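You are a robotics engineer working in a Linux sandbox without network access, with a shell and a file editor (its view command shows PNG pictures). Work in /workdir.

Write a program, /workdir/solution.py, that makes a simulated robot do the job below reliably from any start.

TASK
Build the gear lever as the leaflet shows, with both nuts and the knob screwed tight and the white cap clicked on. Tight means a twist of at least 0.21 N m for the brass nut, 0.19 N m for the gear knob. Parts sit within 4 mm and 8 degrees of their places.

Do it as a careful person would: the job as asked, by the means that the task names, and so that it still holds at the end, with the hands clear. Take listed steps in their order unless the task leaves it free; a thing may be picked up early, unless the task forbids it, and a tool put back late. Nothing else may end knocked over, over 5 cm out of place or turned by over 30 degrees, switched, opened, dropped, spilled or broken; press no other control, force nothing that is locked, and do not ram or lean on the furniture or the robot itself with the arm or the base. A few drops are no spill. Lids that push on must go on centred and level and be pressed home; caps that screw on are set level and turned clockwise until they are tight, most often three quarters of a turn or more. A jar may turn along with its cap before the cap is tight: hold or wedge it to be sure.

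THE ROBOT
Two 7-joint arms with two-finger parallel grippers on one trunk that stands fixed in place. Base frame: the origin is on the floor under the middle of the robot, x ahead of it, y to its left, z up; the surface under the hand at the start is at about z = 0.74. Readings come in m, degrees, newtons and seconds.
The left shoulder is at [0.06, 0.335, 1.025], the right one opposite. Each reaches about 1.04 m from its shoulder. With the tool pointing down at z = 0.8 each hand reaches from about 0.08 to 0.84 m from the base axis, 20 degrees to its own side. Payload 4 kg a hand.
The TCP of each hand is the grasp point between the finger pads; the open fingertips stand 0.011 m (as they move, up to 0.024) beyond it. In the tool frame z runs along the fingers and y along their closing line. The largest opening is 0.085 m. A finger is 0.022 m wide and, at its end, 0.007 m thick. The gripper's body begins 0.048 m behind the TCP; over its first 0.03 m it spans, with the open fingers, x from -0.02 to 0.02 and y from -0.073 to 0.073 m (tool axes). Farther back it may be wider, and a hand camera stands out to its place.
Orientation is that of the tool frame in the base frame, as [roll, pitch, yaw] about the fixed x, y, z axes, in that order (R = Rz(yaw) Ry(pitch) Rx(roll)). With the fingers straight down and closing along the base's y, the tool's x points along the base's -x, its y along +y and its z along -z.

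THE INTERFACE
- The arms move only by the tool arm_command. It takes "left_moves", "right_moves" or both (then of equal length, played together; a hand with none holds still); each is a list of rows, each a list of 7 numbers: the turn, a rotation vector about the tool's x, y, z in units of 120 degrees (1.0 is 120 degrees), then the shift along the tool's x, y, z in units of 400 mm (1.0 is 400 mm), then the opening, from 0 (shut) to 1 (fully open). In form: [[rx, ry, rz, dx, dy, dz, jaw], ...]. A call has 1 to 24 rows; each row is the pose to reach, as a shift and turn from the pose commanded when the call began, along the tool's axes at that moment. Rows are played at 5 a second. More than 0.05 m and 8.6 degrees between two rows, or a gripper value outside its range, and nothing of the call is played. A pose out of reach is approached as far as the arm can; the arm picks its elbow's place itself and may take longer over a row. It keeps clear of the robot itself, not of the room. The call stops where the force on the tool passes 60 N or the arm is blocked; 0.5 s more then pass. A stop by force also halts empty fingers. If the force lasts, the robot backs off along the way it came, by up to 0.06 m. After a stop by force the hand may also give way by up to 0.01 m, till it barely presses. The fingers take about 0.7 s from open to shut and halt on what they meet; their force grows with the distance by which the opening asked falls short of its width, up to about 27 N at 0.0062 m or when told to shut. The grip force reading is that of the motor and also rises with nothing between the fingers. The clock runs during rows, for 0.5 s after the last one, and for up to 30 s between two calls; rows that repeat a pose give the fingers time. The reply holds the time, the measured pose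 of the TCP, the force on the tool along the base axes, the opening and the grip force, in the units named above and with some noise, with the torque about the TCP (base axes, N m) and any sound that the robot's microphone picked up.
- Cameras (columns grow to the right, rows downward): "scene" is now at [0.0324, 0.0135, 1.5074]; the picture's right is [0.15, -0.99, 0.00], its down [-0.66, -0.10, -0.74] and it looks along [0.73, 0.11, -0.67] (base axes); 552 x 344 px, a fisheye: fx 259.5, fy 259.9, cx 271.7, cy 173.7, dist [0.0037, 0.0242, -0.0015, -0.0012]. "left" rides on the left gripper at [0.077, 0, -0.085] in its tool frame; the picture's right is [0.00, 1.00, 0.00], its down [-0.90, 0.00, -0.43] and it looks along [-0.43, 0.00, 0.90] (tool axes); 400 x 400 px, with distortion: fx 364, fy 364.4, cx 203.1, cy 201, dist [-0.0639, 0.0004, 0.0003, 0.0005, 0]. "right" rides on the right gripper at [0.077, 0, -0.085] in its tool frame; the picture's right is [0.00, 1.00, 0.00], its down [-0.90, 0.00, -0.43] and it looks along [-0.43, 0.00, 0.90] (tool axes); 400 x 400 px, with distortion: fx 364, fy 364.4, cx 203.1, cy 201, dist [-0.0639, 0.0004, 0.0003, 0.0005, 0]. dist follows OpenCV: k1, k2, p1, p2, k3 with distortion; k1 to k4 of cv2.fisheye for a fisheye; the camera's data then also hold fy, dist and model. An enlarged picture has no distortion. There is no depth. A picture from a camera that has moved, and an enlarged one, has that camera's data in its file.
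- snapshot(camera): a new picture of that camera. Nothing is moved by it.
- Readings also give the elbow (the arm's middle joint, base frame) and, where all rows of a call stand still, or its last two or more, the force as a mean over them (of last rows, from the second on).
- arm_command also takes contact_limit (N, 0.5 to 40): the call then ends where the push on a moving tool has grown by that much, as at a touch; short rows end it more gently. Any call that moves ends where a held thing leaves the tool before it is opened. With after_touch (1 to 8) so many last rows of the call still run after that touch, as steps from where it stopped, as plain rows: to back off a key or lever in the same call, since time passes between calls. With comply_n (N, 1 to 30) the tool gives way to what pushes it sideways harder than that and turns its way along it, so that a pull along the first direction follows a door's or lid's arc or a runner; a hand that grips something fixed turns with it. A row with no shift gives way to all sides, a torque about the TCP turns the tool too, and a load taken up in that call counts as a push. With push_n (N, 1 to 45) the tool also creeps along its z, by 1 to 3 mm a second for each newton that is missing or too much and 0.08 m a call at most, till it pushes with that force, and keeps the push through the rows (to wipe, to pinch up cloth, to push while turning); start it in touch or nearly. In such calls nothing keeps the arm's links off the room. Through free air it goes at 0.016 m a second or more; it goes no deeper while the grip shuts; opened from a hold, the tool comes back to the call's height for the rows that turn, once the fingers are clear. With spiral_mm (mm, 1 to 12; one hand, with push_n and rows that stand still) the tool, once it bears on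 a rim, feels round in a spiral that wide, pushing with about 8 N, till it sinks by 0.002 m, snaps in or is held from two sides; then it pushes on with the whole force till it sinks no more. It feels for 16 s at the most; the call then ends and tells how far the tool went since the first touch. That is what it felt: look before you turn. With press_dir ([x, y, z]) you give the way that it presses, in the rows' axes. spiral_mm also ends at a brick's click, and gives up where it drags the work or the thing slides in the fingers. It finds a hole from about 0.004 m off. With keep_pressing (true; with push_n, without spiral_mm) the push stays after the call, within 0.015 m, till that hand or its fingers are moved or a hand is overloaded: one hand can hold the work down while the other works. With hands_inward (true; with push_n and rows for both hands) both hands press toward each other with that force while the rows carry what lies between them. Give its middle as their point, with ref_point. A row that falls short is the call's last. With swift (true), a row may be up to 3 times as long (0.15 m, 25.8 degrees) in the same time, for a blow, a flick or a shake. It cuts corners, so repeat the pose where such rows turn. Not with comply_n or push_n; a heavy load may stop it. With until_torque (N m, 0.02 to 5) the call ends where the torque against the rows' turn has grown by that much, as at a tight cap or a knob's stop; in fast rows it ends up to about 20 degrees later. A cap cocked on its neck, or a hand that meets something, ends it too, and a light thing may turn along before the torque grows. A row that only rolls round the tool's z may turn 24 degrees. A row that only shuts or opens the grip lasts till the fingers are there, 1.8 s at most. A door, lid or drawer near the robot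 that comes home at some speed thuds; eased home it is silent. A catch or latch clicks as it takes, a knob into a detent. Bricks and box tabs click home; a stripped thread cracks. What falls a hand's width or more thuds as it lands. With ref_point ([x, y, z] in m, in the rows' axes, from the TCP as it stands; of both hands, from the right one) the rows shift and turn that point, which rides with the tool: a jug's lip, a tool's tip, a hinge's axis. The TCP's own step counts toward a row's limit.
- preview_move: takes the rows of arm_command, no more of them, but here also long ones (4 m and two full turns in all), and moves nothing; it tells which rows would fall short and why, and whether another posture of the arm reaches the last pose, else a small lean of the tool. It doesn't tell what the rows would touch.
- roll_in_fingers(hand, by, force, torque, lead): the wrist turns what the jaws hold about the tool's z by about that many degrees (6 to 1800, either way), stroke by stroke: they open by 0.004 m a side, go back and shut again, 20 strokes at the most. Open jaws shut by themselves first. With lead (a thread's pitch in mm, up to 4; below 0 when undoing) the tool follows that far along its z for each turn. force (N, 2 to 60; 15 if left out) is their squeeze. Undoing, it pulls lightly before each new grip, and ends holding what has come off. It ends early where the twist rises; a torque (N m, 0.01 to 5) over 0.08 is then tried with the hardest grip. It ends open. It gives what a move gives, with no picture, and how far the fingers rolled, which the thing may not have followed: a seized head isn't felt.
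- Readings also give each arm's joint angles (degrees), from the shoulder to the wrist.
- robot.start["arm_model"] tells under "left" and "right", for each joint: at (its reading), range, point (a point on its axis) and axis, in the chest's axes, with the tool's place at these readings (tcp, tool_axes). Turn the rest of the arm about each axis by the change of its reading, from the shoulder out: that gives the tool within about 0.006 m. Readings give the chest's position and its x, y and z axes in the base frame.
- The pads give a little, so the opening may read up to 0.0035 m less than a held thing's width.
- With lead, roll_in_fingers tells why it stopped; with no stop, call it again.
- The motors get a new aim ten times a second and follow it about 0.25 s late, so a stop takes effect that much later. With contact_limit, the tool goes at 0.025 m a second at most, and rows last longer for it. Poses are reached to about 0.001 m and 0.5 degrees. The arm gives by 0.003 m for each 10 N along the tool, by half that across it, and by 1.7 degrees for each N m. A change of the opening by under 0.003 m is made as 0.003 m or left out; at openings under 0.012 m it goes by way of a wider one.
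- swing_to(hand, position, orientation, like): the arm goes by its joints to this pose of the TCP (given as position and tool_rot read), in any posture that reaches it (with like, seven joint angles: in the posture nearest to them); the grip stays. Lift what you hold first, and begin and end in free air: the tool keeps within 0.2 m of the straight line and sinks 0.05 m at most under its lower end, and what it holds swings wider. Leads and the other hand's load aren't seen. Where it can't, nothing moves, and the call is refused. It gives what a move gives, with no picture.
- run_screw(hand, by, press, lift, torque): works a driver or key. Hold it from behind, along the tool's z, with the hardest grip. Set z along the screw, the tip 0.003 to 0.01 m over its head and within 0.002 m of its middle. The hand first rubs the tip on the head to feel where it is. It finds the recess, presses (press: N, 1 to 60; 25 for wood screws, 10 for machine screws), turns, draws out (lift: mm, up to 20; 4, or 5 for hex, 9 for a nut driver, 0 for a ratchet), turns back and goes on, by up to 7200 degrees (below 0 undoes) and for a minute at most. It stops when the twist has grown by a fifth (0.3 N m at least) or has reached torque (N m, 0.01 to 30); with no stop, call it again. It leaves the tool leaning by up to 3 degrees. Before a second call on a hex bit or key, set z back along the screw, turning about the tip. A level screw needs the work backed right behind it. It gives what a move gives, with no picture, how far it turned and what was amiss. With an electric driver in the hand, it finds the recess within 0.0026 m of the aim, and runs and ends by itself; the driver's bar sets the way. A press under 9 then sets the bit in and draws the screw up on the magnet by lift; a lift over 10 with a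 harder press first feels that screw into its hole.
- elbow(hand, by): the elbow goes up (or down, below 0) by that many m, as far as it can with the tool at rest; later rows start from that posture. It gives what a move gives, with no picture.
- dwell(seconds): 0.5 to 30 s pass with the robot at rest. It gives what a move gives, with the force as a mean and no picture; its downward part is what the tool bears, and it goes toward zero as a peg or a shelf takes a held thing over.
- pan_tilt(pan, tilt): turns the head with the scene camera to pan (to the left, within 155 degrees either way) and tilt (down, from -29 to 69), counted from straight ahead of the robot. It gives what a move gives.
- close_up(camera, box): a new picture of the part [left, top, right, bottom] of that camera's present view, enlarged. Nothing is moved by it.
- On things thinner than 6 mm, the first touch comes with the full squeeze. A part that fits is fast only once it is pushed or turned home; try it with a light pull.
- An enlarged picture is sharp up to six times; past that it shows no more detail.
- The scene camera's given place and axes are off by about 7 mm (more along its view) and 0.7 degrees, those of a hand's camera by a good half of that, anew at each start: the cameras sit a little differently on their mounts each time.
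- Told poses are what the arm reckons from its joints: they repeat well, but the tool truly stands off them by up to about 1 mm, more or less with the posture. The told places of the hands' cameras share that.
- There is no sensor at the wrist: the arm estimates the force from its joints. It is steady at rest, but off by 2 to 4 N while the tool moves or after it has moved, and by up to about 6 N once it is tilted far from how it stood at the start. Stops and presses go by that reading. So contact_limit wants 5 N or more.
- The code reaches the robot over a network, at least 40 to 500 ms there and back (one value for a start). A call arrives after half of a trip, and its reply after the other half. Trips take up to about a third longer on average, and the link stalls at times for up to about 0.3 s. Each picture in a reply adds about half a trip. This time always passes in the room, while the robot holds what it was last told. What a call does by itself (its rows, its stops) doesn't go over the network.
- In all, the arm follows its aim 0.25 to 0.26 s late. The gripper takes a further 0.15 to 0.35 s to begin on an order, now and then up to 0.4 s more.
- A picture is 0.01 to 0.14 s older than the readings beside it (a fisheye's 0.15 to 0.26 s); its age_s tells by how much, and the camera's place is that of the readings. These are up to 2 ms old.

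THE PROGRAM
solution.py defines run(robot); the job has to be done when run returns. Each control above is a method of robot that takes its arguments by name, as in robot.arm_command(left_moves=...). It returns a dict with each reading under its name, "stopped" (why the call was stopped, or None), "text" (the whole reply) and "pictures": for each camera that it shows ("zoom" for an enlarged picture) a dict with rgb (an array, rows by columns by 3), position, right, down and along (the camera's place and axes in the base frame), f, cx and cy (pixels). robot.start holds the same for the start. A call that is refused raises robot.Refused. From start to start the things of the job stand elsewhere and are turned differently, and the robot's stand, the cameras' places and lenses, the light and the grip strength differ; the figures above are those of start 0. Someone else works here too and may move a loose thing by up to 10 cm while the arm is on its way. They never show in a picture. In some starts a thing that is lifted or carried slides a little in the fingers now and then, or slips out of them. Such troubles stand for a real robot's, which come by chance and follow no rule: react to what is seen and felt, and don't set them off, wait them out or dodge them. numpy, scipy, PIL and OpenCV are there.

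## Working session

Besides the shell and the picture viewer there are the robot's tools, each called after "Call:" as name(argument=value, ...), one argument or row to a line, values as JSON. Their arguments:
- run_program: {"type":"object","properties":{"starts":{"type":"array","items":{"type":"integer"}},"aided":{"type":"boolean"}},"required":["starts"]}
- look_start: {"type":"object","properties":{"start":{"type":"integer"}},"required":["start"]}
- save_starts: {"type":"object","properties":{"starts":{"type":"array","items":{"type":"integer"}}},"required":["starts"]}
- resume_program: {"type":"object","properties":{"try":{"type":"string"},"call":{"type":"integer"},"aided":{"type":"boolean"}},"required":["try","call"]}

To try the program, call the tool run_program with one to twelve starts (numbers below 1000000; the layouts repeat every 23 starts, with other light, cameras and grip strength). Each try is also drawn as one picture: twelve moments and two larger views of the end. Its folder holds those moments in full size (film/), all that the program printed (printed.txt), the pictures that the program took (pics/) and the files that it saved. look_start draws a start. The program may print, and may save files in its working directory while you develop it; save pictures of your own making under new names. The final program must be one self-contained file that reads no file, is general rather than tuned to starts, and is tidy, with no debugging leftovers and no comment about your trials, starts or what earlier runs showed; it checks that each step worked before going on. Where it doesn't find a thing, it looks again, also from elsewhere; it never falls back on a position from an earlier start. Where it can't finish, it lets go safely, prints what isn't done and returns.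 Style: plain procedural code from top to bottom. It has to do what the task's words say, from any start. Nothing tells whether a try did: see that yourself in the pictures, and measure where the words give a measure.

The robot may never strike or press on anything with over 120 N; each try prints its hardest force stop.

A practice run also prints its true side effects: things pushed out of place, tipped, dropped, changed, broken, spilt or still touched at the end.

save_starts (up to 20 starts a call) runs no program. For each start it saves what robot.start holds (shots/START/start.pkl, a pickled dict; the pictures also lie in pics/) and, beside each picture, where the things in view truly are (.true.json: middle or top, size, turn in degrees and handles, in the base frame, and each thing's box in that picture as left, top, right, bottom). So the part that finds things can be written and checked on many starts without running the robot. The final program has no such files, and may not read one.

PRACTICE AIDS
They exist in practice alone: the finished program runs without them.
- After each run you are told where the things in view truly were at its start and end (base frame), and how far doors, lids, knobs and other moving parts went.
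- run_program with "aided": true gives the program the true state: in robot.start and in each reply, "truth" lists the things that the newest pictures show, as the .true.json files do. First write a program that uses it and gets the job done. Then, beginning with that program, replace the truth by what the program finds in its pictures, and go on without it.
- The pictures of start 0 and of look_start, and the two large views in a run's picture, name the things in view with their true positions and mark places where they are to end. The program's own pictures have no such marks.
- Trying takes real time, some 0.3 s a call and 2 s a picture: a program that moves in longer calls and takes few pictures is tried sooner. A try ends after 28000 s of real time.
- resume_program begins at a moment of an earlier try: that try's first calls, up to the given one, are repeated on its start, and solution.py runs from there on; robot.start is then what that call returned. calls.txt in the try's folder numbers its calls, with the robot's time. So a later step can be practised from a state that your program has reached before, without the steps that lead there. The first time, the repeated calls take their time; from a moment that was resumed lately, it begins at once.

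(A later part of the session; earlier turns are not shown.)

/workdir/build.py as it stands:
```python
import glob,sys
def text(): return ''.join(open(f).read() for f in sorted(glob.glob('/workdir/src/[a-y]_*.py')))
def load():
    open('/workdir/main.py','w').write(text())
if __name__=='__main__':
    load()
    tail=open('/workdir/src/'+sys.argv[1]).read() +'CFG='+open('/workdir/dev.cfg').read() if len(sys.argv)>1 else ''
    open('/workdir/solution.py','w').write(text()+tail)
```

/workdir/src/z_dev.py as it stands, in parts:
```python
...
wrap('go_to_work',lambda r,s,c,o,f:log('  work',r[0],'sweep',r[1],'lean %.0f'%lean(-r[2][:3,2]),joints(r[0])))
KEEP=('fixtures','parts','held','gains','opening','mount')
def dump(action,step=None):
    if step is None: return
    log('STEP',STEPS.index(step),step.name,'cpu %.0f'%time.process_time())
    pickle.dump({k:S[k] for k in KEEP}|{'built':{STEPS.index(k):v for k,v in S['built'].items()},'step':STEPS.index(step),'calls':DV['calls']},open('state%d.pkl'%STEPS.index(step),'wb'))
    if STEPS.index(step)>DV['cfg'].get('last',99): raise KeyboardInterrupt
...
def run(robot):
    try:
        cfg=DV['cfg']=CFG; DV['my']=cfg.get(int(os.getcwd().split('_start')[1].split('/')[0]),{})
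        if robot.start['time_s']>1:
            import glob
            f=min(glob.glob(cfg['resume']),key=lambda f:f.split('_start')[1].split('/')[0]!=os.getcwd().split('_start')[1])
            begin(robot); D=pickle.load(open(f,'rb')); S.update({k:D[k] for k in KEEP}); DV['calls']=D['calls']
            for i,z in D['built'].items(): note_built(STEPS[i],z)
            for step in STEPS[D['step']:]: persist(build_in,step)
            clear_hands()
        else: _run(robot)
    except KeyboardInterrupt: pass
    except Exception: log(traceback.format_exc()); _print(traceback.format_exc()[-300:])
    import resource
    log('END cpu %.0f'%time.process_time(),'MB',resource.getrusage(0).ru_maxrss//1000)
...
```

```bash
cd /workdir && cat src/i_job.py
```

```text
# ---------------------------------------------------------------- knowing where things are

def get_bearings():
    """Finds the housing with each hand and calibrates its camera on it; then finds all other things."""
    views = []
    glide('right', shift(0, max(0.0, right_wall() + 0.24 - tool('right')[1, 3]), 0) @ tool('right'))
    for hand in SIDE:
        own = survey(hand, 0.06 * (S['troubles'] % 3))
        S['gains'][hand] = colour_gains(own)
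        find_fixtures(['housing'], own)
        if 'housing' not in S['fixtures']:
            raise RuntimeError('the housing is not to be seen')
        calibrate(hand)
        views += own
    take_stock(views, [step.name for step in STEPS])


def take_stock(views, wanted):
    """Finds the large things that are not known yet, and the wanted parts."""
    find_fixtures(['housing', 'board', 'board', 'tray', 'leaflet', 'shirts'], views)
    for name, pose in S['fixtures'].items():
        explain(views, name, pose, 0.0015 if 'board' in name else 0.004)
    S['parts'] = find_parts(wanted, free_spots((0.26, -0.7), (0.95, 0.65)), views)


def still_loose():
    names = [step.name for step in STEPS if step not in S['built']]
    for name, _ in S['held'].values():
        names.remove(name)
    return names


def search(nearer, spare=()):
    """Looks over the whole table anew. spare: parts of which more candidates are wanted than there are."""
    views = [view for hand in SIDE for view in survey(hand, nearer)]
    before = S['fixtures']
    S['fixtures'] = {name: pose for name, pose in before.items()
                     if name not in SUPPORTS or fit(SHAPES[name][:1], pose, views, (2, 2, 0.1, 0.01, 0.01, 1))[1] > 0.3}
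    take_stock(views, still_loose() + list(spare))
    S['fixtures'] = before | S['fixtures']
    if S['fixtures']['housing'][:3, 0] @ before['housing'][:3, 0] < 0:
        S['fixtures']['housing'] = S['fixtures']['housing'] @ turn('z', 180)


def housing_views(target, size, sides, many):
    """Views of a point on the housing from several sides; the housing's pose is measured in them."""
    hand = nearer_hand(target)
    sights = [sight_from(toward_shoulder(hand, target) + side, slant) for side, slant in sides]
    S['opening'][hand] = FULL_OPENING
    views = look_round(hand, target, size, open_first(sights, target[None] + UP * 0.03), many)
    pose, score = fit(SHAPES['housing'], S['fixtures']['housing'], views, (5, 5, 0.01, 0.01, 0.01, 3), 4.0)
    if score > 0.22:
        S['fixtures']['housing'] = pose
    return views


def search_housing(name):
    """Looks for a part that has fallen onto the housing or hangs on a guide."""
    sides = (0, 8), (-90, 35), (90, 35), (0, 45), (-50, 30), (50, 30), (-90, 15), (90, 15)
    views = housing_views(carried(S['fixtures']['housing'], UP * 0.06), 0.24, sides, 4)
    S['parts'] = [(name, pose) for pose in fallen(name, views)] + S['parts']


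def best_of_kind(name):
    """Looks closely at the known parts of a kind till one shows well; gives the best score and part.

    One that doesn't show is forgotten, and one at which grips have failed counts for less."""
    best = 0.0, None
    for part in [part for part in S['parts'] if part[0] == name]:
        score, pose = close_look(part)
        S['parts'] = [other for other in S['parts'] if other is not part] + [(name, pose)] * int(score > 0.2)
        score -= 0.06 * sum(np.linalg.norm(goal[:3, 3] - centre(name, pose)) < 0.04 for _, goal in S['failed'])
        best = max(best, (score, (name, pose)), key=lambda found: found[0])
        if score > 0.45:
            break
    return best


def locate(name):
    """A loose part of this kind with its pose from close by. If none is where it was, it is sought anew."""
    offers = [best_of_kind(name)]
    if offers[0][0] < 0.33:
        if S['troubles']:
            search_housing(name)
            offers.append(best_of_kind(name))
        if offers[-1][0] < 0.45:
            search((0.0, 0.0, 0.2, 0.06)[S['troubles'] % 4], [name] * (1 + S['troubles'] // 2))
            offers.append(best_of_kind(name))
    score, part = max(offers, key=lambda offer: offer[0])
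    if score < max(0.2, 0.33 - 0.025 * S['troubles']):
        raise RuntimeError(f'the {name} is not to be found')
    twins = [other for other in S['parts'] if other[0] == name and sunk(*other, [part]) < 0.05]
    S['parts'] = [part] + twins[:still_loose().count(name) - 1] + [other for other in S['parts'] if other[0] != name and sunk(*other, [part]) < 0.15]
    return part


def note_built(step, foot):
    """Counts a part with the housing from now on, at this height; with None, no longer."""
    S['built'] = {other: z for other, z in (S['built'] | {step: foot}).items() if z is not None}
    SHAPES['housing'] = SHAPES['bare housing'] + [solid | {'at': solid['at'] + [other.x, 0, z]} for other, z in S['built'].items() for solid in SHAPES[other.name]]


def surroundings(step, foot):
    """The solids of the housing and of the other parts in it, in the frame of a step's part."""
    solids = [(solid, 0.0, 0.0) for solid in SHAPES['bare housing']]
    solids += [(solid, other.x, z) for other, z in S['built'].items() if other != step for solid in SHAPES[other.name]]
    return [solid | {'at': solid['at'] + [x - step.x, 0, z - foot]} for solid, x, z in solids]


def find_housing(hand):
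    """Measures the housing's pose with the camera of the hand that is to work on it."""
    pose = S['fixtures']['housing']
    view = look(hand, carried(pose, UP * 0.05), 0.2)
    pose, score = fit(SHAPES['housing'], pose, [view], (5, 5, 0.01, 0.01, 0.01, 3), 4.0)
    if score < 0.22:
        search(0.0)
        raise RuntimeError('the housing was not where it had been')
    S['fixtures']['housing'] = pose


def aim(hand, step):
    """The pose for a part just put on, in line with the top of its guide; the lever has some play."""
    find_housing(hand)
    place = place_of(step, step.put_on)
    if step.x or step.name == 'plate' or step.clear < 0.1:
        return place
    guide = next(other for other in STEPS if other.name == ('knob' if step.name == 'cap' else 'lever'))
    pose, top = place_of(guide, guide.seated), 2 * middle_of(guide.name)
    view = look(hand, carried(pose, top - UP * 0.01), 0.06)
    pose, _ = fit(body(guide.name), pose, [view], (0.01, 0.01, 0.01, 2, 2, 0.01), 2.5, pivot=UP * (0.045 - guide.seated), others=surroundings(guide, guide.seated))
    return placed(place, np.r_[carried(pose, top)[:2], place[2, 3]])


def shows(step, foot, views):
    """Whether these views show a part at this height in its place."""
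    place, others = place_of(step, foot), surroundings(step, foot)
    pose, score = fit(body(step.name), place, views, (2, 2, 2, 2, 2, 1), 2.0, pivot=middle_of(step.name), others=others)
    return score > max(0.3, 0.39 - 0.015 * S['troubles']) and np.linalg.norm(centre(step.name, pose) - centre(step.name, place)) < 0.004


def in_place(step, feet):
    """Whether a part sits at one of these heights in its place, to a look from several sides."""
    sides = [(side, slant) for slant in (50, 30) for side in (-50, 0, 50, -90, 90)]
    views = housing_views(centre(step.name, place_of(step, feet[0])), 0.19, sides, 3)
    return any(shows(step, foot, views) for foot in feet)


def check(hand, step, foot):
    """Makes sure by sight that a part sits in its place."""
    note_built(step, foot)
    if not shows(step, foot, part_views(hand, step.name, place_of(step, foot))) and not in_place(step, [foot]):
        note_built(step, None)
        S['astray'] = True
        raise RuntimeError(f'the {step.name} does not show in its place')


# ---------------------------------------------------------------- putting parts in

def seating(hand, step):
    """The cost of putting a held part in as it is gripped, and the best turn for that round its axis."""
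    grip, heights = inverse(S['held'][hand][1]), relief()
    costs = turn_costs(hand, step, step.put_on, grip, SWEEPS.get(step.name, 0), (padded(heights, 1), padded(heights, 8)))
    costs += np.abs(postures(hand, place_of(step, step.clear) @ TURNS @ grip)[1][:, 6] - joints(hand)[6]) / 200 + 100 * (slant_of(grip) > 40)
    if step.name == 'plate':
        costs[np.arange(len(TURNS)) % 12 > 0] = np.inf
    return costs.min(), TURNS[costs.argmin()]


def downward(hand):
    """Straight down in the tool's axes."""
    return (-tool(hand)[2, :3]).tolist()


def round_axis(pose, axis_point, degrees):
    """A pose turned clockwise round the vertical through a point."""
    return shift(axis_point) @ turn('z', -degrees) @ shift(-axis_point) @ pose


def turn_held(hand, degrees, **options):
    """Turns a held part clockwise round its own axis."""
    start = tool(hand)
    foot = (start @ S['held'][hand][1])[:3, 3]
    return play(hand, [round_axis(start, foot, degrees * (i + 1) / np.ceil(degrees / 8)) for i in range(int(np.ceil(degrees / 8)))], **options)


def sight_tang(hand):
    """The held lever's pose, spin included, as the other hand's camera sees it against the housing."""
    housing, pose = S['fixtures']['housing'], tool(hand) @ S['held'][hand][1]
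    target, helper = pose[:3, 3] + UP * 0.005, OTHER[hand]
    across = heading(housing) + 90 + 180 * (abs((heading(housing) - toward_shoulder(helper, target) + 270) % 360 - 180) > 90)
    sides = sorted((-55, 0, 55, -110, 110), key=lambda side: abs((across + side - toward_shoulder(helper, target) + 180) % 360 - 180))
    views = look_round(helper, target, 0.11, [sight_from(across + side, slant) for slant in (58, 45) for side in sides], 2)
    seen, _ = fit(SHAPES['housing'], housing, views, (5, 5, 5, 0.1, 0.1, 0.3), 3.0, pivot=UP * 0.045)
    pose, _ = fit(body('lever'), seen @ inverse(housing) @ pose, views, (3, 3, 4, 1, 1, 0.01), 3.0, pivot=UP * 0.04)
    fits = [fit(SHAPES['lever'][1:], pose @ turn('z', spin), views, (0.5, 0.5, 1, 0.1, 0.1, 10), 0.8, others=body('lever')) for spin in range(0, 180, 15)]
    pose, score = fit(SHAPES['lever'], max(fits, key=lambda found: found[1])[0], views, (1, 1, 1, 0.5, 0.5, 3), 0.5, pivot=UP * 0.04, finest=0.2)
    if score < 0.3:
        raise RuntimeError('the tang does not show over its slot')
    return housing @ inverse(seen) @ pose


def line_up(hand, step):
    """Turns and shifts the held lever till its tang stands over the slot; gives the tool's pose for having it seated."""
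    for _ in range(4):
        pose = sight_tang(hand)
        S['held'][hand] = 'lever', inverse(tool(hand)) @ pose
        spin = (heading(pose) - heading(S['fixtures']['housing']) + 12) % 180 - 12
        goal = shift(place_of(step, step.seated)[:3, 3] - pose[:3, 3]) @ round_axis(tool(hand), pose[:3, 3], spin)
        above = placed(goal, np.r_[goal[:2, 3], tool(hand)[2, 3]])
        if spin > 12:
            turn_held(hand, spin)
        settle(hand, above)
        if abs(spin) < 12:
            return goal
    raise RuntimeError('the tang does not come into line with its slot')


def peck(hand, goal):
    """Tries the lever's tang at spots and spins close by, lifting it in between so that it stays straight in the fingers."""
    start, foot = tool(hand), (tool(hand) @ S['held'][hand][1])[:3, 3]
    for aside, spin in ((0.4, 0), (-0.4, 0), (0, 3), (0, -3), (0.8, 0), (-0.8, 0), (0.4, 3), (-0.4, -3), (0.4, -3), (-0.4, 3), (1.2, 0), (-1.2, 0)):
        over = shift(S['fixtures']['housing'][:3, 1] * aside / 1000 + UP * 0.005) @ round_axis(start, foot, spin)
        rise(hand, over[2, 3] - tool(hand)[2, 3])
        settle(hand, over)
        if feel(hand, shift(0, 0, goal[2, 3] - over[2, 3]) @ over) < 0.008:
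            break


def lower(hand, step, goal):
    """Lowers a held part till the tool is as low as the goal; where it catches, it is felt into its opening."""
    for first in (True, False):
        short = feel(hand, shift(0, 0, goal[2, 3] - tool(hand)[2, 3]) @ tool(hand))
        if short < 0.0035 or not holds(hand, step.name):
            return True
        if first and step.name == 'lever':
            peck(hand, goal)
        elif first:
            command(hand, [row(hand)] * 2, push_n=10, spiral_mm=4, press_dir=downward(hand))
    return False


def put_in(hand, step, spin):
    """Carries a held part over its place, lines it up, lowers it, lets go and looks at it."""
    name, heights = step.name, relief()
    station = lookout(place_of(step, step.clear) @ spin @ inverse(S['held'][hand][1]))
    station = shift(0, 0, max(0.0, intrusion(padded(heights, 10), [station], hand_points(hand))[0])) @ station
    travel(hand, within_reach(hand, station))
    measure_grip(hand)
    goal = aim(hand, step) @ spin @ inverse(S['held'][hand][1])
    above = shift(0, 0, step.clear - step.put_on) @ goal
    glide(hand, within_reach(hand, placed(above, np.r_[above[:2, 3], max(tool(hand)[2, 3], above[2, 3])])), 0.02)
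    settle(hand, above)
    if name == 'lever':
        goal = line_up(hand, step)
    lowest = np.clip(intrusion(padded(relief(), 3), [goal], open_points(name, 0.005))[0], -0.001, step.slide)
    if not lower(hand, step, shift(0, 0, lowest) @ goal):
        rise(hand, above[2, 3] - tool(hand)[2, 3])
        raise RuntimeError(f'the {name} does not go in')
    if name in ('nut', 'knob'):
        turn_held(hand, SWEEPS[name])
    let_go(hand)
    rise(hand, max(0.03, above[2, 3] - tool(hand)[2, 3] + 0.015))
    check(hand, step, step.put_on)


def fit_part(step):
    """Fetches a step's part, grips it anew or passes it on till a hand can put it in, and puts it in."""
    if S['astray'] and not S['held']:
        if step.slide and S['troubles'] % 2:
            push_down(step)
        if in_place(step, np.unique(np.linspace(step.seated, step.put_on, 3))):
            return note_built(step, step.put_on)
    for _ in range(8):
        if not S['held']:
            part = locate(step.name)
            S['astray'] = False
            pick_up(part, step)
        hand, = S['held']
        if measure_grip(hand) < 0.2:
            set_down(hand, tool(hand) @ S['held'][hand][1])
            continue
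        cost, spin = seating(hand, step)
        other_way = detour(step.name, inverse(S['held'][hand][1]))
        if cost < min(other_way + 6, 100):
            return put_in(hand, step, spin)
        if other_way < HAND_OVER:
            set_down(hand)
        else:
            hand_over(hand, step)
    raise RuntimeError(f'no grip on the {step.name} serves to put it in')


# ---------------------------------------------------------------- screwing and pressing

def go_to_work(step, choices, opening, foot):
    """Brings the handier hand over a part's place, clear of the part with its foot this high.

    choices: (cost, grip, sweep). Gives the hand, the sweep, and the tool's pose for the part seated."""
    heights = relief()
    rooms = padded(heights, 3), padded(heights, 8)
    offers = [(cost + turn_cost, hand, spin @ grip, sweep) for cost, grip, sweep in choices for hand in SIDE
              for spin, turn_cost in zip(TURNS, turn_costs(hand, step, step.seated, grip, sweep, rooms))]
    cost, hand, grip, sweep = min(offers, key=lambda offer: offer[0])
    if cost > 100:
        raise RuntimeError(f'no hand reaches the {step.name}')
    S['opening'][hand] = opening
    height = foot + 2 * middle_of(step.name)[2] + 0.012 - carried(grip, UP * fingertip(opening))[2]
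    travel(hand, within_reach(hand, shift(0, 0, 0.015) @ place_of(step, height) @ grip))
    find_housing(hand)
    settle(hand, place_of(step, height) @ grip)
    return hand, sweep, place_of(step, step.seated) @ grip


def fingertips_on(step, opening):
    """Choices for go_to_work that set the fingertips on a part's top."""
    top = shift(2 * middle_of(step.name))
    return [(0.0, top @ tool_down(0, slant) @ shift(0, 0, -fingertip(opening) - 0.011 * np.tan(np.radians(abs(slant)))), 0) for slant in (0, -12, 12, -20, 20)]


def push_down(step):
    """Runs the fingertips down both sides of a part's guide, and works the part down if it is caught on the way."""
    opening = {'plate': 0.02, 'spacer': 0.012}.get(step.name, 0.015)
    hand, _, goal = go_to_work(step, fingertips_on(step, opening), opening, step.clear - 0.005)
    start = tool(hand)
    goal = shift(0, 0, max(0.002, intrusion(padded(relief(), 1), [goal], gripper_points(opening))[0])) @ goal
    if feel(hand, goal, 8) > 0.002:
        command(hand, [row(hand)] * 2, push_n=8, spiral_mm=2, press_dir=downward(hand))
        feel(hand, placed(goal, np.r_[tool(hand)[:2, 3], min(goal[2, 3], tool(hand)[2, 3])]), 8)
    glide(hand, start, 0.02)
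    jaws(hand, 0.06)


def stroke(hand, start, axis_point, sweep):
    """Rows that turn the tool from a pose clockwise round a vertical axis, or back."""
    upright = lean(-start[:3, 2]) < 2
    turns = np.linspace(0, sweep, int(abs(sweep)) // (24 if upright else 8) + 2)[1:]
    return [row(hand, turn('z', degrees) if upright else inverse(start) @ round_axis(start, axis_point, degrees)) for degrees in turns]


def wring(hand, name, start, axis_point, sweep, **options):
    """One stroke on a screwed part: grips, turns, opens and turns back. Gives whether the turn was stopped with the part in the fingers."""
    stopped = command(hand, [row(hand, opening=SQUEEZE[name])] + stroke(hand, start, axis_point, sweep), **options)
    stopped = bool(stopped) and holds(hand, name)
    jaws(hand, BANDS[name][2] + 0.009)
    gone = (45 - heading(tool(hand) @ inverse(start))) % 360 - 45
    command(hand, stroke(hand, tool(hand), axis_point, -gone))
    if np.linalg.norm((tool(hand) - start)[:3, 3]) > 0.0012 or np.linalg.norm(turn_vector(inverse(start) @ tool(hand))) > 4:
        settle(hand, start)
    return stopped


def wring_till(work, ending, most, **options):
    """Makes strokes till the last few were stopped, or not, as ending lists it; gives whether it came to that."""
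    stops = []
    while stops[-len(ending):] != ending and len(stops) < most:
        stops.append(wring(*work, **options))
    return stops[-len(ending):] == ending


def tighten(step):
    """Runs a part down its thread, and goes on till the twist says twice running that it is tight.

    The wrist springs back from a stop by torque, so the last strokes are plain ones, on which the fingers slip."""
    choices = [(cost + 270 / sweep, grip, sweep) for cost, grip in grips(step.name) if slant_of(grip) < 35
               for sweep in (45, 60, 90, 120, 180)[:5 if slant_of(grip) < 2 else 3]]
    hand, sweep, start = go_to_work(step, choices, BANDS[step.name][2] + 0.009, step.put_on)
    if feel(hand, start) > 0.003:
        rise(hand, 0.04)
        raise RuntimeError(f'the fingers do not get round the {step.name}')
    work = hand, step.name, start, place_of(step, 0)[:3, 3], sweep
    for _ in range(THREAD // sweep):
        wring(*work)
    tight = wring_till(work, [True] * 2, 1080 // sweep, until_torque=min(TIGHT[step.name], S['strength'] * BANDS[step.name][2] / 3))
    plain = 20 if step.name == 'nut' and S['strength'] < 26 else max(4, 450 // sweep)
    wring_till(work, [False] * min(plain, 5), 12)
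    for _ in range(plain - 5):
        wring(*work)
    rise(hand, 0.05)
    check(hand, step, step.seated)
    if not tight and S['troubles'] < 3:
        raise RuntimeError(f'the {step.name} does not get tight')
    if not tight:
        print(f'The {step.name} is down on its seat, but was not felt to be tight.')


def click(step):
    """Presses the cap home with the shut fingertips till it is heard to snap, or bears the hardest push."""
    hand, _, goal = go_to_work(step, fingertips_on(step, 0.0), 0.0, step.put_on + 0.006)
    feel(hand, shift(0, 0, -0.003) @ goal)
    for force in (32, 42):
        if 'snap' in call('arm_command', **{hand + '_moves': [row(hand)] * 8}, push_n=force, press_dir=downward(hand))['text']:
            break
    rise(hand, 0.05)
    jaws(hand, 0.06)
    check(hand, step, step.seated)


# ---------------------------------------------------------------- the job

def persist(action, *arguments):
    """Does something, and begins it anew where it goes wrong."""
    S.update(failed=[], astray=False)
    for attempt in range(10):
        S['troubles'] = attempt
        try:
            return action(*arguments)
        except RuntimeError as trouble:
            print(f'Trouble: {trouble}.')
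        for hand, (name, _) in list(S['held'].items()):
            jaws(hand, 0.0)
            if not holds(hand, name):
                let_go(hand)
                S['astray'] = True
    raise LookupError('it went wrong again and again')


def build_in(step):
    if step not in S['built']:
        fit_part(step)
    if step.name in TIGHT:
        tighten(step)
    if step.name == 'cap':
        click(step)


def begin(robot):
    S.clear()
    SHAPES.update(make_shapes())
    SHAPES['bare housing'] = SHAPES['housing']
    S.update(robot=robot, now=robot.start, fixtures={}, parts=[], built={}, held={}, gains={},
             opening={hand: FULL_OPENING for hand in SIDE}, mount={hand: np.zeros(6) for hand in SIDE})


def clear_hands():
    for hand in SIDE:
        with suppress(RuntimeError):
            if hand in S['held']:
                set_down(hand, tool(hand) @ S['held'][hand][1])
        with suppress(RuntimeError):
            park(hand)


def run(robot):
    begin(robot)
    steps = list(STEPS)
    try:
        persist(get_bearings)
        while steps:
            persist(build_in, steps[0])
            steps.pop(0)
        print('The gear lever is built.')
    except LookupError as reason:
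        print(f'Given up, as {reason}. Not done: ' + ', '.join(step.name for step in steps) + '.')
    clear_hands()
```

```bash
cd /workdir && echo "{'cap':3000}" > dev.cfg && sed -i "s/KEEP=('fixtures','parts','held','gains','opening','mount')/KEEP=('fixtures','parts','held','gains','opening','mount','strength')/; s/{k:S\[k\] for k in KEEP}/{k:S.get(k,30) for k in KEEP}/; s/S.update({k:D\[k\] for k in KEEP})/S.update({k:D.get(k,30) for k in KEEP})/" src/z_dev.py && python3 build.py z_dev.py && python3 -c "import solution" && mkdir -p bak/c8 && cp src/* bak/c8/
```

```text
(no output)
```

Call:
run_program(
  starts=[12,13,14,15,16,17,18,19],
)

```text
start 12: the program ran to its end; ended at 1854 s after 956 calls; force stops 0; side effects: none; picture: runs/027_start12/film.png
truly, at the start (base frame, m): lever housing middle [0.577, -0.122, 0.792], turned 24.0 degrees; gear lever middle [0.637, 0.211, 0.761], turned 144.0 degrees; cream ball seat middle [0.541, 0.055, 0.759], turned -90.0 degrees; blue ball seat middle [0.541, 0.13, 0.759], turned -90.0 degrees; rubber cushion middle [0.579, 0.189, 0.754], turned 175.0 degrees; cover plate middle [0.694, 0.052, 0.766], turned -135.0 degrees; cover spacer middle [0.547, 0.276, 0.748], turned -180.0 degrees; cover spacer middle [0.72, 0.186, 0.768], turned -67.0 degrees; lever boot middle [0.592, -0.28, 0.766], turned 78.0 degrees; reverse collar middle [0.621, -0.379, 0.758], turned -142.0 degrees; collar spring middle [0.685, -0.426, 0.759], turned -56.0 degrees; brass nut middle [0.565, -0.363, 0.757], turned -177.0 degrees; brass nut middle [0.672, -0.301, 0.757], turned 45.0 degrees; gear knob middle [0.686, -0.356, 0.77], turned -90.0 degrees; gate cap middle [0.573, -0.455, 0.755], turned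 -115.0 degrees; first yellow parts board middle [0.611, 0.131, 0.755], turned -90.0 degrees
truly, at the end (base frame, m): lever housing middle [0.577, -0.122, 0.792], turned 23.0 degrees; gear lever middle [0.577, -0.122, 0.832], turned -159.0 degrees; cream ball seat middle [0.577, -0.122, 0.787], turned -104.0 degrees; blue ball seat middle [0.577, -0.122, 0.804], turned -102.0 degrees; rubber cushion middle [0.577, -0.122, 0.817], turned -156.0 degrees; cover plate middle [0.578, -0.121, 0.83], turned -157.0 degrees; cover spacer middle [0.627, -0.1, 0.803], turned 135.0 degrees; cover spacer middle [0.528, -0.143, 0.803], turned -91.0 degrees; lever boot middle [0.578, -0.121, 0.844], turned 115.0 degrees; reverse collar middle [0.578, -0.122, 0.868], turned -111.0 degrees; brass nut middle [0.627, -0.1, 0.835], turned -154.0 degrees; brass nut middle [0.528, -0.143, 0.835], turned 139.0 degrees; gear knob middle [0.577, -0.122, 0.915], turned -52.0 degrees; gate cap middle [0.577, -0.122, 0.934], turned -62.0 degrees; blue work t-shirt middle [0.654, 0.457, 0.788], its own corners (two of the hem, then the upper outer ends) [[0.67, 0.481, 0.81], [0.564, 0.431, 0.745], [0.64, 0.474, 0.745], [0.718, 0.34, 0.745]], the middle of its top edge [0.669, 0.412, 0.75], 13% lying open; second yellow parts board middle [0.608, -0.396, 0.751], turned -90.0 degrees
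The gear lever is built.

start 13: the program ran to its end; ended at 2118 s after 1481 calls; force stops 0; side effects: none; picture: runs/027_start13/film.png
truly, at the start (base frame, m): lever housing middle [0.692, -0.057, 0.792], turned -147.0 degrees; gear lever middle [0.748, 0.277, 0.764], turned -21.0 degrees; cream ball seat middle [0.685, 0.304, 0.759], turned 67.0 degrees; blue ball seat middle [0.58, 0.23, 0.759], turned -97.0 degrees; rubber cushion middle [0.589, 0.304, 0.754], turned -97.0 degrees; cover plate middle [0.73, 0.122, 0.763], turned 162.0 degrees; cover spacer middle [0.629, 0.217, 0.768], turned 35.0 degrees; cover spacer middle [0.573, 0.347, 0.768], turned -98.0 degrees; lever boot middle [0.663, -0.23, 0.766], turned -90.0 degrees; reverse collar middle [0.729, -0.355, 0.758], turned 148.0 degrees; collar spring middle [0.63, -0.293, 0.759], turned 135.0 degrees; brass nut middle [0.723, -0.193, 0.757], turned 122.0 degrees; brass nut middle [0.564, -0.324, 0.757], turned 8.0 degrees; gear knob middle [0.736, -0.265, 0.77], turned -90.0 degrees; gate cap middle [0.667, -0.372, 0.755], turned -153.0 degrees; first yellow parts board middle [0.65, 0.222, 0.755], turned -97.0 degrees
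truly, at the end (base frame, m): lever housing middle [0.692, -0.057, 0.792], turned -147.0 degrees; gear lever middle [0.44, -0.089, 0.752], turned 0.0 degrees; cream ball seat middle [0.692, -0.058, 0.787], turned 88.0 degrees; blue ball seat middle [0.58, 0.23, 0.759], turned -97.0 degrees; rubber cushion middle [0.589, 0.304, 0.754], turned -97.0 degrees; cover plate middle [0.73, 0.122, 0.763], turned 162.0 degrees; cover spacer middle [0.629, 0.217, 0.768], turned 35.0 degrees; cover spacer middle [0.573, 0.347, 0.768], turned -98.0 degrees; lever boot middle [0.663, -0.23, 0.766], turned -90.0 degrees; reverse collar middle [0.729, -0.355, 0.758], turned 148.0 degrees; brass nut middle [0.723, -0.193, 0.757], turned 122.0 degrees; brass nut middle [0.564, -0.324, 0.757], turned 8.0 degrees; gear knob middle [0.736, -0.265, 0.77], turned -90.0 degrees; gate cap middle [0.667, -0.372, 0.755], turned -153.0 degrees; second yellow parts board middle [0.658, -0.305, 0.751], turned -90.0 degrees; blue work t-shirt middle [0.704, 0.557, 0.788], its own corners (two of the hem, then the upper outer ends) [[0.72, 0.581, 0.811], [0.614, 0.531, 0.745], [0.69, 0.574, 0.745], [0.768, 0.44, 0.745]], the middle of its top edge [0.719, 0.512, 0.75], 13% lying open
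Trouble: no grip on the lever serves to put it in.
Trouble: no grip on the lever serves to put it in.
Trouble: no grip on the lever serves to put it in.
Trouble: no grip on the lever serves to put it in.
Trouble: no grip on the lever serves to put it in.
Trouble: no grip on the lever serves to put it in.
Trouble: no grip on the lever serves to put it in.
Trouble: no grip on the lever serves to put it in.
Trouble: no grip on the lever serves to put it in.
Trouble: no grip on the lever serves to put it in.
Given up, as it went wrong again and again. Not done: lever, blue seat, cushion, spacer, spacer, plate, nut, nut, boot, collar, spring, knob, cap.

start 14: the program ran to its end; ended at 1794 s after 1060 calls; force stops 0; side effects: none; picture: runs/027_start14/film.png
truly, at the start (base frame, m): lever housing middle [0.586, 0.037, 0.792], turned 62.0 degrees; gear lever middle [0.719, 0.4, 0.756], turned -115.0 degrees; cream ball seat middle [0.552, 0.215, 0.759], turned -90.0 degrees; blue ball seat middle [0.553, 0.29, 0.759], turned -90.0 degrees; rubber cushion middle [0.597, 0.389, 0.754], turned 67.0 degrees; cover plate middle [0.701, 0.227, 0.766], turned 89.0 degrees; cover spacer middle [0.644, 0.285, 0.768], turned 176.0 degrees; cover spacer middle [0.553, 0.15, 0.748], turned 153.0 degrees; lever boot middle [0.719, -0.124, 0.762], turned -49.0 degrees; reverse collar middle [0.565, -0.248, 0.758], turned 159.0 degrees; collar spring middle [0.569, -0.34, 0.759], turned 141.0 degrees; brass nut middle [0.635, -0.126, 0.752], turned -27.0 degrees; brass nut middle [0.652, -0.278, 0.757], turned -3.0 degrees; gear knob middle [0.801, -0.294, 0.76], turned -14.0 degrees; gate cap middle [0.613, -0.335, 0.755], turned -90.0 degrees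; second yellow parts board middle [0.608, -0.255, 0.751], turned -90.0 degrees
truly, at the end (base frame, m): lever housing middle [0.586, 0.037, 0.792], turned 62.0 degrees; gear lever middle [0.586, 0.037, 0.832], turned -119.0 degrees; cream ball seat middle [0.586, 0.037, 0.787], turned -81.0 degrees; blue ball seat middle [0.586, 0.037, 0.804], turned -89.0 degrees; rubber cushion middle [0.586, 0.037, 0.817], turned 45.0 degrees; cover plate middle [0.586, 0.037, 0.83], turned 62.0 degrees; cover spacer middle [0.561, -0.011, 0.803], turned 130.0 degrees; cover spacer middle [0.611, 0.085, 0.803], turned 166.0 degrees; lever boot middle [0.587, 0.037, 0.844], turned -6.0 degrees; reverse collar middle [0.587, 0.037, 0.868], turned -160.0 degrees; brass nut middle [0.611, 0.085, 0.835], turned -81.0 degrees; brass nut middle [0.561, -0.011, 0.835], turned 50.0 degrees; gear knob middle [0.587, 0.037, 0.915], turned -12.0 degrees; gate cap middle [0.587, 0.037, 0.934], turned -47.0 degrees; folded work t-shirt middle [0.637, -0.544, 0.769], turned -89.0 degrees; second yellow parts board middle [0.608, -0.255, 0.751], turned -90.0 degrees
Trouble: the spring is no longer where it was.
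The gear lever is built.

start 15: the program ran to its end; ended at 1981 s after 1136 calls; force stops 0; side effects: none; picture: runs/027_start15/film.png
truly, at the start (base frame, m): lever housing middle [0.654, -0.027, 0.792], turned 99.0 degrees; gear lever middle [0.671, 0.335, 0.762], turned -75.0 degrees; cream ball seat middle [0.619, 0.129, 0.759], turned 166.0 degrees; blue ball seat middle [0.588, 0.245, 0.759], turned -90.0 degrees; rubber cushion middle [0.572, 0.303, 0.754], turned 15.0 degrees; cover plate middle [0.756, 0.207, 0.758], turned -13.0 degrees; cover spacer middle [0.753, 0.319, 0.768], turned 168.0 degrees; cover spacer middle [0.674, 0.099, 0.748], turned -1.0 degrees; lever boot middle [0.681, -0.279, 0.766], turned 148.0 degrees; reverse collar middle [0.766, -0.244, 0.758], turned 127.0 degrees; collar spring middle [0.612, -0.359, 0.759], turned -52.0 degrees; brass nut middle [0.57, -0.211, 0.757], turned -85.0 degrees; brass nut middle [0.567, -0.336, 0.757], turned 122.0 degrees; gear knob middle [0.845, -0.308, 0.76], turned -33.0 degrees; gate cap middle [0.633, -0.179, 0.753], turned 179.0 degrees; second yellow parts board middle [0.658, -0.305, 0.751], turned -90.0 degrees
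truly, at the end (base frame, m): lever housing middle [0.652, -0.028, 0.792], turned 98.0 degrees; gear lever middle [0.652, -0.028, 0.832], turned -84.0 degrees; cream ball seat middle [0.652, -0.028, 0.787], turned 154.0 degrees; blue ball seat middle [0.652, -0.028, 0.804], turned -161.0 degrees; rubber cushion middle [0.653, -0.028, 0.817], turned 54.0 degrees; cover plate middle [0.653, -0.028, 0.83], turned -82.0 degrees; cover spacer middle [0.66, -0.082, 0.803], turned 150.0 degrees; cover spacer middle [0.645, 0.025, 0.803], turned -110.0 degrees; lever boot middle [0.652, -0.028, 0.844], turned 135.0 degrees; reverse collar middle [0.652, -0.028, 0.868], turned 157.0 degrees; brass nut middle [0.659, -0.082, 0.835], turned -101.0 degrees; brass nut middle [0.645, 0.025, 0.835], turned -55.0 degrees; gear knob middle [0.652, -0.028, 0.915], turned -35.0 degrees; gate cap middle [0.652, -0.028, 0.934], turned -171.0 degrees; blue work t-shirt middle [0.704, 0.557, 0.788], its own corners (two of the hem, then the upper outer ends) [[0.72, 0.581, 0.811], [0.614, 0.531, 0.745], [0.69, 0.574, 0.745], [0.768, 0.44, 0.745]], the middle of its top edge [0.719, 0.512, 0.75], 13% lying open; second yellow parts board middle [0.658, -0.305, 0.751], turned -90.0 degrees
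Trouble: the tang does not show over its slot.
Trouble: the tang does not show over its slot.
The gear lever is built.

start 16: the program ran to its end; ended at 1746 s after 993 calls; force stops 0; side effects: none; picture: runs/027_start16/film.png
truly, at the start (base frame, m): lever housing middle [0.649, -0.01, 0.792], turned 151.0 degrees; gear lever middle [0.604, 0.387, 0.762], turned -54.0 degrees; cream ball seat middle [0.538, 0.22, 0.759], turned -90.0 degrees; blue ball seat middle [0.639, 0.178, 0.759], turned 113.0 degrees; rubber cushion middle [0.538, 0.37, 0.754], turned -90.0 degrees; cover plate middle [0.727, 0.31, 0.758], turned -51.0 degrees; cover spacer middle [0.609, 0.277, 0.768], turned -145.0 degrees; cover spacer middle [0.603, 0.343, 0.768], turned -88.0 degrees; lever boot middle [0.582, -0.325, 0.766], turned 106.0 degrees; reverse collar middle [0.608, -0.26, 0.758], turned -90.0 degrees; collar spring middle [0.746, -0.188, 0.748], turned 91.0 degrees; brass nut middle [0.521, -0.291, 0.757], turned -4.0 degrees; brass nut middle [0.61, -0.207, 0.757], turned 67.0 degrees; gear knob middle [0.744, -0.267, 0.76], turned 139.0 degrees; gate cap middle [0.661, -0.302, 0.755], turned -43.0 degrees; first yellow parts board middle [0.608, 0.295, 0.755], turned -90.0 degrees
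truly, at the end (base frame, m): lever housing middle [0.65, -0.01, 0.792], turned 151.0 degrees; gear lever middle [0.65, -0.01, 0.832], turned -29.0 degrees; cream ball seat middle [0.65, -0.01, 0.787], turned -108.0 degrees; blue ball seat middle [0.65, -0.01, 0.804], turned 38.0 degrees; rubber cushion middle [0.65, -0.01, 0.817], turned -112.0 degrees; cover plate middle [0.65, -0.01, 0.83], turned -29.0 degrees; cover spacer middle [0.697, -0.037, 0.803], turned 78.0 degrees; cover spacer middle [0.603, 0.016, 0.803], turned -124.0 degrees; lever boot middle [0.651, -0.01, 0.844], turned 157.0 degrees; reverse collar middle [0.65, -0.009, 0.868], turned -177.0 degrees; collar spring middle [0.4, -0.028, 0.749], turned -177.0 degrees; brass nut middle [0.602, 0.016, 0.835], turned 82.0 degrees; gear knob middle [0.744, -0.267, 0.76], turned 139.0 degrees; blue work t-shirt middle [0.654, 0.607, 0.788], its own corners (two of the hem, then the upper outer ends) [[0.67, 0.631, 0.811], [0.564, 0.581, 0.745], [0.64, 0.624, 0.745], [0.718, 0.49, 0.745]], the middle of its top edge [0.669, 0.562, 0.75], 13% lying open; folded work t-shirt middle [0.637, -0.544, 0.769], turned -89.0 degrees; second yellow parts board middle [0.608, -0.255, 0.751], turned -90.0 degrees
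Trouble: the fingers missed the spring.
Trouble: the fingers missed the spring.
Trouble: the fingers missed the spring.
Trouble: the fingers missed the spring.
Trouble: the fingers missed the spring.
Trouble: there is no way to pass the spring on.
Trouble: there is no way to pass the spring on.
Trouble: there is no way to pass the spring on.
Trouble: the fingers missed the spring.
Trouble: the fingers missed the spring.
Given up, as it went wrong again and again. Not done: spring, knob, cap.

start 17: the program ran to its end; ended at 1745 s after 1004 calls; force stops 0; side effects: none; picture: runs/027_start17/film.png
truly, at the start (base frame, m): lever housing middle [0.604, -0.041, 0.792], turned -64.0 degrees; gear lever middle [0.612, 0.352, 0.761], turned -55.0 degrees; cream ball seat middle [0.535, 0.176, 0.759], turned -91.0 degrees; blue ball seat middle [0.536, 0.251, 0.759], turned -91.0 degrees; rubber cushion middle [0.562, 0.347, 0.754], turned -83.0 degrees; cover plate middle [0.694, 0.234, 0.766], turned -125.0 degrees; cover spacer middle [0.596, 0.153, 0.768], turned -73.0 degrees; cover spacer middle [0.752, 0.132, 0.748], turned -90.0 degrees; lever boot middle [0.583, -0.194, 0.766], turned -168.0 degrees; reverse collar middle [0.52, -0.29, 0.758], turned -28.0 degrees; collar spring middle [0.721, -0.305, 0.759], turned 29.0 degrees; brass nut middle [0.588, -0.367, 0.757], turned 7.0 degrees; brass nut middle [0.675, -0.351, 0.757], turned 57.0 degrees; gear knob middle [0.689, -0.253, 0.77], turned -90.0 degrees; gate cap middle [0.718, -0.185, 0.755], turned 141.0 degrees; first yellow parts board middle [0.606, 0.25, 0.755], turned -91.0 degrees
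truly, at the end (base frame, m): lever housing middle [0.604, -0.042, 0.792], turned -65.0 degrees; gear lever middle [0.604, -0.042, 0.832], turned -66.0 degrees; cream ball seat middle [0.604, -0.042, 0.787], turned -89.0 degrees; blue ball seat middle [0.603, -0.042, 0.804], turned -127.0 degrees; rubber cushion middle [0.604, -0.042, 0.817], turned -68.0 degrees; cover plate middle [0.604, -0.042, 0.83], turned 115.0 degrees; cover spacer middle [0.627, -0.091, 0.803], turned -63.0 degrees; cover spacer middle [0.581, 0.007, 0.803], turned -116.0 degrees; lever boot middle [0.604, -0.042, 0.844], turned 136.0 degrees; reverse collar middle [0.604, -0.041, 0.868], turned 10.0 degrees; brass nut middle [0.626, -0.091, 0.835], turned -1.0 degrees; brass nut middle [0.581, 0.007, 0.835], turned 81.0 degrees; gear knob middle [0.604, -0.041, 0.915], turned -61.0 degrees; gate cap middle [0.604, -0.041, 0.935], turned 143.0 degrees; blue work t-shirt middle [0.656, 0.561, 0.788], its own corners (two of the hem, then the upper outer ends) [[0.673, 0.585, 0.81], [0.567, 0.537, 0.745], [0.643, 0.578, 0.745], [0.719, 0.443, 0.745]], the middle of its top edge [0.671, 0.516, 0.75], 13% lying open; second yellow parts board middle [0.611, -0.292, 0.751], turned -90.0 degrees
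Trouble: the spacer is no longer where it was.
The gear lever is built.

start 18: the program ran to its end; ended at 2450 s after 1189 calls; force stops 0; side effects: none; picture: runs/027_start18/film.png
truly, at the start (base frame, m): lever housing middle [0.603, -0.117, 0.792], turned 141.0 degrees; gear lever middle [0.724, 0.207, 0.826], turned -97.0 degrees; cream ball seat middle [0.563, 0.07, 0.759], turned -97.0 degrees; blue ball seat middle [0.665, 0.233, 0.759], turned -41.0 degrees; rubber cushion middle [0.555, 0.171, 0.754], turned 29.0 degrees; cover plate middle [0.706, 0.082, 0.763], turned -26.0 degrees; cover spacer middle [0.573, 0.278, 0.763], turned 170.0 degrees; cover spacer middle [0.661, 0.159, 0.768], turned 168.0 degrees; lever boot middle [0.714, -0.281, 0.763], turned 158.0 degrees; reverse collar middle [0.656, -0.441, 0.758], turned -90.0 degrees; collar spring middle [0.662, -0.398, 0.759], turned 102.0 degrees; brass nut middle [0.548, -0.275, 0.752], turned 64.0 degrees; brass nut middle [0.577, -0.395, 0.757], turned 159.0 degrees; gate cap middle [0.601, -0.457, 0.755], turned -138.0 degrees; second yellow parts board middle [0.608, -0.405, 0.751], turned -90.0 degrees; first yellow parts board middle [0.641, 0.136, 0.755], turned -97.0 degrees
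truly, at the end (base frame, m): lever housing middle [0.603, -0.118, 0.792], turned 140.0 degrees; gear lever middle [0.604, -0.117, 0.832], turned 140.0 degrees; cream ball seat middle [0.604, -0.118, 0.787], turned -105.0 degrees; blue ball seat middle [0.603, -0.118, 0.804], turned 170.0 degrees; rubber cushion middle [0.604, -0.117, 0.817], turned 7.0 degrees; cover plate middle [0.603, -0.118, 0.83], turned -40.0 degrees; cover spacer middle [0.562, -0.083, 0.803], turned 105.0 degrees; cover spacer middle [0.645, -0.152, 0.803], turned 135.0 degrees; lever boot middle [0.604, -0.117, 0.844], turned -161.0 degrees; reverse collar middle [0.604, -0.117, 0.868], turned -53.0 degrees; brass nut middle [0.562, -0.083, 0.835], turned 69.0 degrees; brass nut middle [0.645, -0.152, 0.835], turned 174.0 degrees; gear knob middle [0.605, -0.116, 0.915], turned -73.0 degrees; gate cap middle [0.605, -0.116, 0.934], turned -84.0 degrees; blue work t-shirt middle [0.654, 0.457, 0.788], its own corners (two of the hem, then the upper outer ends) [[0.67, 0.481, 0.811], [0.564, 0.431, 0.745], [0.64, 0.474, 0.745], [0.718, 0.34, 0.745]], the middle of its top edge [0.669, 0.412, 0.75], 13% lying open; second yellow parts board middle [0.608, -0.405, 0.751], turned -90.0 degrees
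Trouble: the tang does not show over its slot.
Trouble: the tang does not show over its slot.
Trouble: the tang does not show over its slot.
Trouble: the tang does not show over its slot.
Trouble: the right hand was stopped: stopped in row 7 (right hand): the held thing left the tool; the commanded pose is now the measured one.
Trouble: the boot does not show in its place.
The gear lever is built.

start 19: the program ran to its end; ended at 1676 s after 1114 calls; force stops 0; side effects: none; picture: runs/027_start19/film.png
truly, at the start (base frame, m): lever housing middle [0.695, 0.023, 0.792], turned 97.0 degrees; gear lever middle [0.714, 0.403, 0.762], turned 93.0 degrees; cream ball seat middle [0.658, 0.181, 0.759], turned -81.0 degrees; blue ball seat middle [0.598, 0.303, 0.759], turned -94.0 degrees; rubber cushion middle [0.646, 0.379, 0.754], turned -34.0 degrees; cover plate middle [0.735, 0.255, 0.766], turned -94.0 degrees; cover spacer middle [0.659, 0.27, 0.768], turned -100.0 degrees; cover spacer middle [0.583, 0.26, 0.768], turned -80.0 degrees; lever boot middle [0.638, -0.15, 0.766], turned -114.0 degrees; reverse collar middle [0.729, -0.333, 0.758], turned 16.0 degrees; collar spring middle [0.608, -0.335, 0.759], turned -96.0 degrees; brass nut middle [0.565, -0.119, 0.754], turned 177.0 degrees; brass nut middle [0.64, -0.269, 0.757], turned 158.0 degrees; gear knob middle [0.756, -0.254, 0.77], turned 50.0 degrees; gate cap middle [0.663, -0.335, 0.755], turned -90.0 degrees; second yellow parts board middle [0.658, -0.255, 0.751], turned -90.0 degrees
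truly, at the end (base frame, m): lever housing middle [0.695, 0.023, 0.792], turned 97.0 degrees; gear lever middle [0.439, 0.002, 0.816], turned -59.0 degrees; cream ball seat middle [0.695, 0.023, 0.787], turned -170.0 degrees; blue ball seat middle [0.598, 0.303, 0.759], turned -94.0 degrees; rubber cushion middle [0.646, 0.379, 0.754], turned -34.0 degrees; cover plate middle [0.735, 0.255, 0.766], turned -94.0 degrees; cover spacer middle [0.659, 0.27, 0.768], turned -100.0 degrees; cover spacer middle [0.583, 0.26, 0.768], turned -80.0 degrees; lever boot middle [0.638, -0.15, 0.766], turned -114.0 degrees; brass nut middle [0.565, -0.119, 0.754], turned 177.0 degrees; brass nut middle [0.64, -0.269, 0.757], turned 158.0 degrees; gear knob middle [0.756, -0.254, 0.77], turned 50.0 degrees; second yellow parts board middle [0.658, -0.255, 0.751], turned -90.0 degrees; blue work t-shirt middle [0.704, 0.607, 0.788], its own corners (two of the hem, then the upper outer ends) [[0.72, 0.631, 0.811], [0.614, 0.581, 0.745], [0.69, 0.624, 0.745], [0.768, 0.49, 0.745]], the middle of its top edge [0.719, 0.562, 0.75], 13% lying open; folded work t-shirt middle [0.687, -0.544, 0.769], turned -89.0 degrees; first yellow parts board middle [0.668, 0.298, 0.755], turned -94.0 degrees
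Trouble: no grip on the lever serves to put it in.
Trouble: no grip on the lever serves to put it in.
Trouble: no grip on the lever serves to put it in.
Trouble: no grip on the lever serves to put it in.
Trouble: no grip on the lever serves to put it in.
Trouble: the lever slipped out of the fingers.
Trouble: the lever is not to be found.
Trouble: the lever is not to be found.
Trouble: the lever is not to be found.
Trouble: the lever is not to be found.
Given up, as it went wrong again and again. Not done: lever, blue seat, cushion, spacer, spacer, plate, nut, nut, boot, collar, spring, knob, cap.
```

```bash
cd /workdir && cat lg.sh && ./lg.sh 027_start13 1 70 200
```

```text
#!/bin/bash
# lg.sh RUN STEP : the log of one step
sed -n "/STEP $2 /,/STEP $(($2+1)) /p" runs/$1/log.txt | grep -v " elbow " | awk '!(/measure_grip/ && last==$1) {print} {last=/measure_grip/?$1:-1}' | cut -c1-${4:-190} | head -${3:-60}
 100  182 STEP 1 lever cpu 142
 107  193   fit11 refind lever 0.60 3 views at [748 279 764] moved [-0 0 -0] tilt 91.4
 107  193  take left lever slant 75 lean 16 tip 101.4 clearance 9
 110  200   fit12 take lever 0.44 moved [-0.0 -0.2 0.4] [-0.1 -0.8  0.3] tilt 90.6
 115  207   feel short 0.0 dz -1.2
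 116  208   took lever w 11.6 24.7 [0.1, -0.4, -0.2]
 119  210   fit13 measure_grip lever 0.57 moved [0.5 0.1 -0.1] [ 0.   0.2 -0.1] tilt 90.7
 119  210  seating left 237.2
 119  210  hand_over
 123  219   fit16 measure_grip lever 0.73 moved [-1.3 0.1 0.0] [ 0.   0.  -0.3] tilt 0.4
 123  219  take right lever slant 75 lean 75 tip 67.9 clearance 7
 126  223   fit19 take lever 0.55 moved [1.2 1.2 -4.7] [-0.1 -0.4  0.2] tilt 0.8
 131  231   feel short 0.0 dz 0.1
 132  232   took lever w 11.6 24.8 [4.5, -2.9, 0.1]
 136  236   fit20 measure_grip lever 0.56 moved [-0.1 0.9 0.0] [-0.  -0.1  0.6] tilt 1.3
 136  236  seating right 331.9
 136  236  hand_over
 140  242   fit23 measure_grip lever 0.57 moved [-0.1 0.0 0.0] [-0. -0.  0.] tilt 0.3
 140  242  take left lever slant 90 lean 90 tip 103.7 clearance 7
 143  247   fit26 take lever 0.58 moved [0.0 1.5 -4.1] [0.  0.7 0.4] tilt 1.1
 148  254   feel short 0.0 dz 0.7
 149  256   took lever w 11.6 25.0 [0.9, 0.1, 0.3]
 153  259   fit27 measure_grip lever 0.63 moved [-0.1 0.0 0.0] [-0.  -0.1  0.1] tilt 1.2
 153  259  seating left 344.6
 153  259  hand_over
 157  266   fit30 measure_grip lever 0.58 moved [-0.1 0.3 0.0] [-0. -0. -0.] tilt 0.3
 157  266  take right lever slant 75 lean 75 tip 67.9 clearance 7
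 160  270   fit33 take lever 0.59 moved [1.0 1.6 -3.7] [-0.1  0.5  0.2] tilt 0.5
 165  277   feel short 0.0 dz -0.5
 166  279   took lever w 11.6 25.2 [3.3, -3.4, 0.1]
 170  282   fit34 measure_grip lever 0.57 moved [-0.1 0.4 0.0] [-0.  -0.   0.4] tilt 0.9
 170  282  seating right 331.9
 170  282  hand_over
 174  289   fit37 measure_grip lever 0.55 moved [0.2 -0.0 0.0] [-0.  -0.   0.1] tilt 0.2
 174  289  take left lever slant 90 lean 90 tip 103.7 clearance 7
 177  294   fit40 take lever 0.59 moved [-0.0 1.4 -5.0] [-0.  -0.2  0.4] tilt 0.4
 182  301   feel short 0.0 dz -0.1
 183  303   took lever w 11.6 24.9 [0.0, 0.8, 1.1]
 187  306   fit41 measure_grip lever 0.59 moved [0.0 0.5 0.1] [-0.  -0.1 -0.3] tilt 0.4
 187  306  seating left 344.4
 187  306  hand_over
 191  313   fit44 measure_grip lever 0.56 moved [0.4 -0.1 0.1] [-0.  -0.1 -0.1] tilt 0.3
 191  313  take right lever slant 75 lean 75 tip 67.9 clearance 7
 194  317   fit47 take lever 0.59 moved [1.2 1.7 -4.6] [-0.1  0.1  0.2] tilt 0.6
 199  324   feel short 0.0 dz -0.4
 200  326   took lever w 11.6 24.9 [3.6, -3.3, 1.0]
 204  330   fit48 measure_grip lever 0.55 moved [0.1 0.6 0.0] [-0.  -0.1  0.5] tilt 0.9
 204  330  seating right 331.9
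 204  330  hand_over
 208  337   fit51 measure_grip lever 0.55 moved [0.2 -0.2 0.0] [ 0.  -0.1 -0. ] tilt 0.3
 208  337  take left lever slant 90 lean 90 tip 103.7 clearance 7
 211  342   fit54 take lever 0.58 moved [-0.0 1.7 -5.4] [0.  0.2 0.4] tilt 0.7
 216  349   feel short 0.0 dz 0.1
 217  350   took lever w 11.6 24.7 [-0.6, 0.3, 1.8]
 221  354   fit55 measure_grip lever 0.60 moved [0.0 0.8 0.0] [-0.  -0.  -0.1] tilt 0.7
 221  354  seating left 341.7
 221  354  hand_over
 225  360   fit58 measure_grip lever 0.56 moved [-0.1 -0.4 0.1] [-0.  -0.1 -0. ] tilt 0.3
 225  360  take right lever slant 75 lean 75 tip 67.9 clearance 7
 228  365   fit61 take lever 0.58 moved [1.4 1.6 -5.4] [-0.   0.2  0.2] tilt 0.6
 233  372   feel short 0.0 dz -0.5
 234  374   took lever w 11.6 25.2 [5.2, -1.8, 0.5]
 238  377   fit62 measure_grip lever 0.57 moved [-0.0 0.9 0.0] [-0.  -0.1  0.3] tilt 0.8
 238  377  seating right 332.0
 238  377  hand_over
 243  386   fit65 measure_grip lever 0.55 moved [0.3 -0.0 0.0] [ 0.  -0.1  0.1] tilt 0.0
 243  386  take left lever slant 90 lean 89 tip 103.7 clearance 7
 246  390   fit68 take lever 0.61 moved [0.1 1.6 -4.0] [ 0.  -0.9  0.2] tilt 0.4
 248  394   feel short 0.0 dz 0.4
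 249  396   took lever w 11.6 25.0 [0.3, -0.5, 1.4]
```

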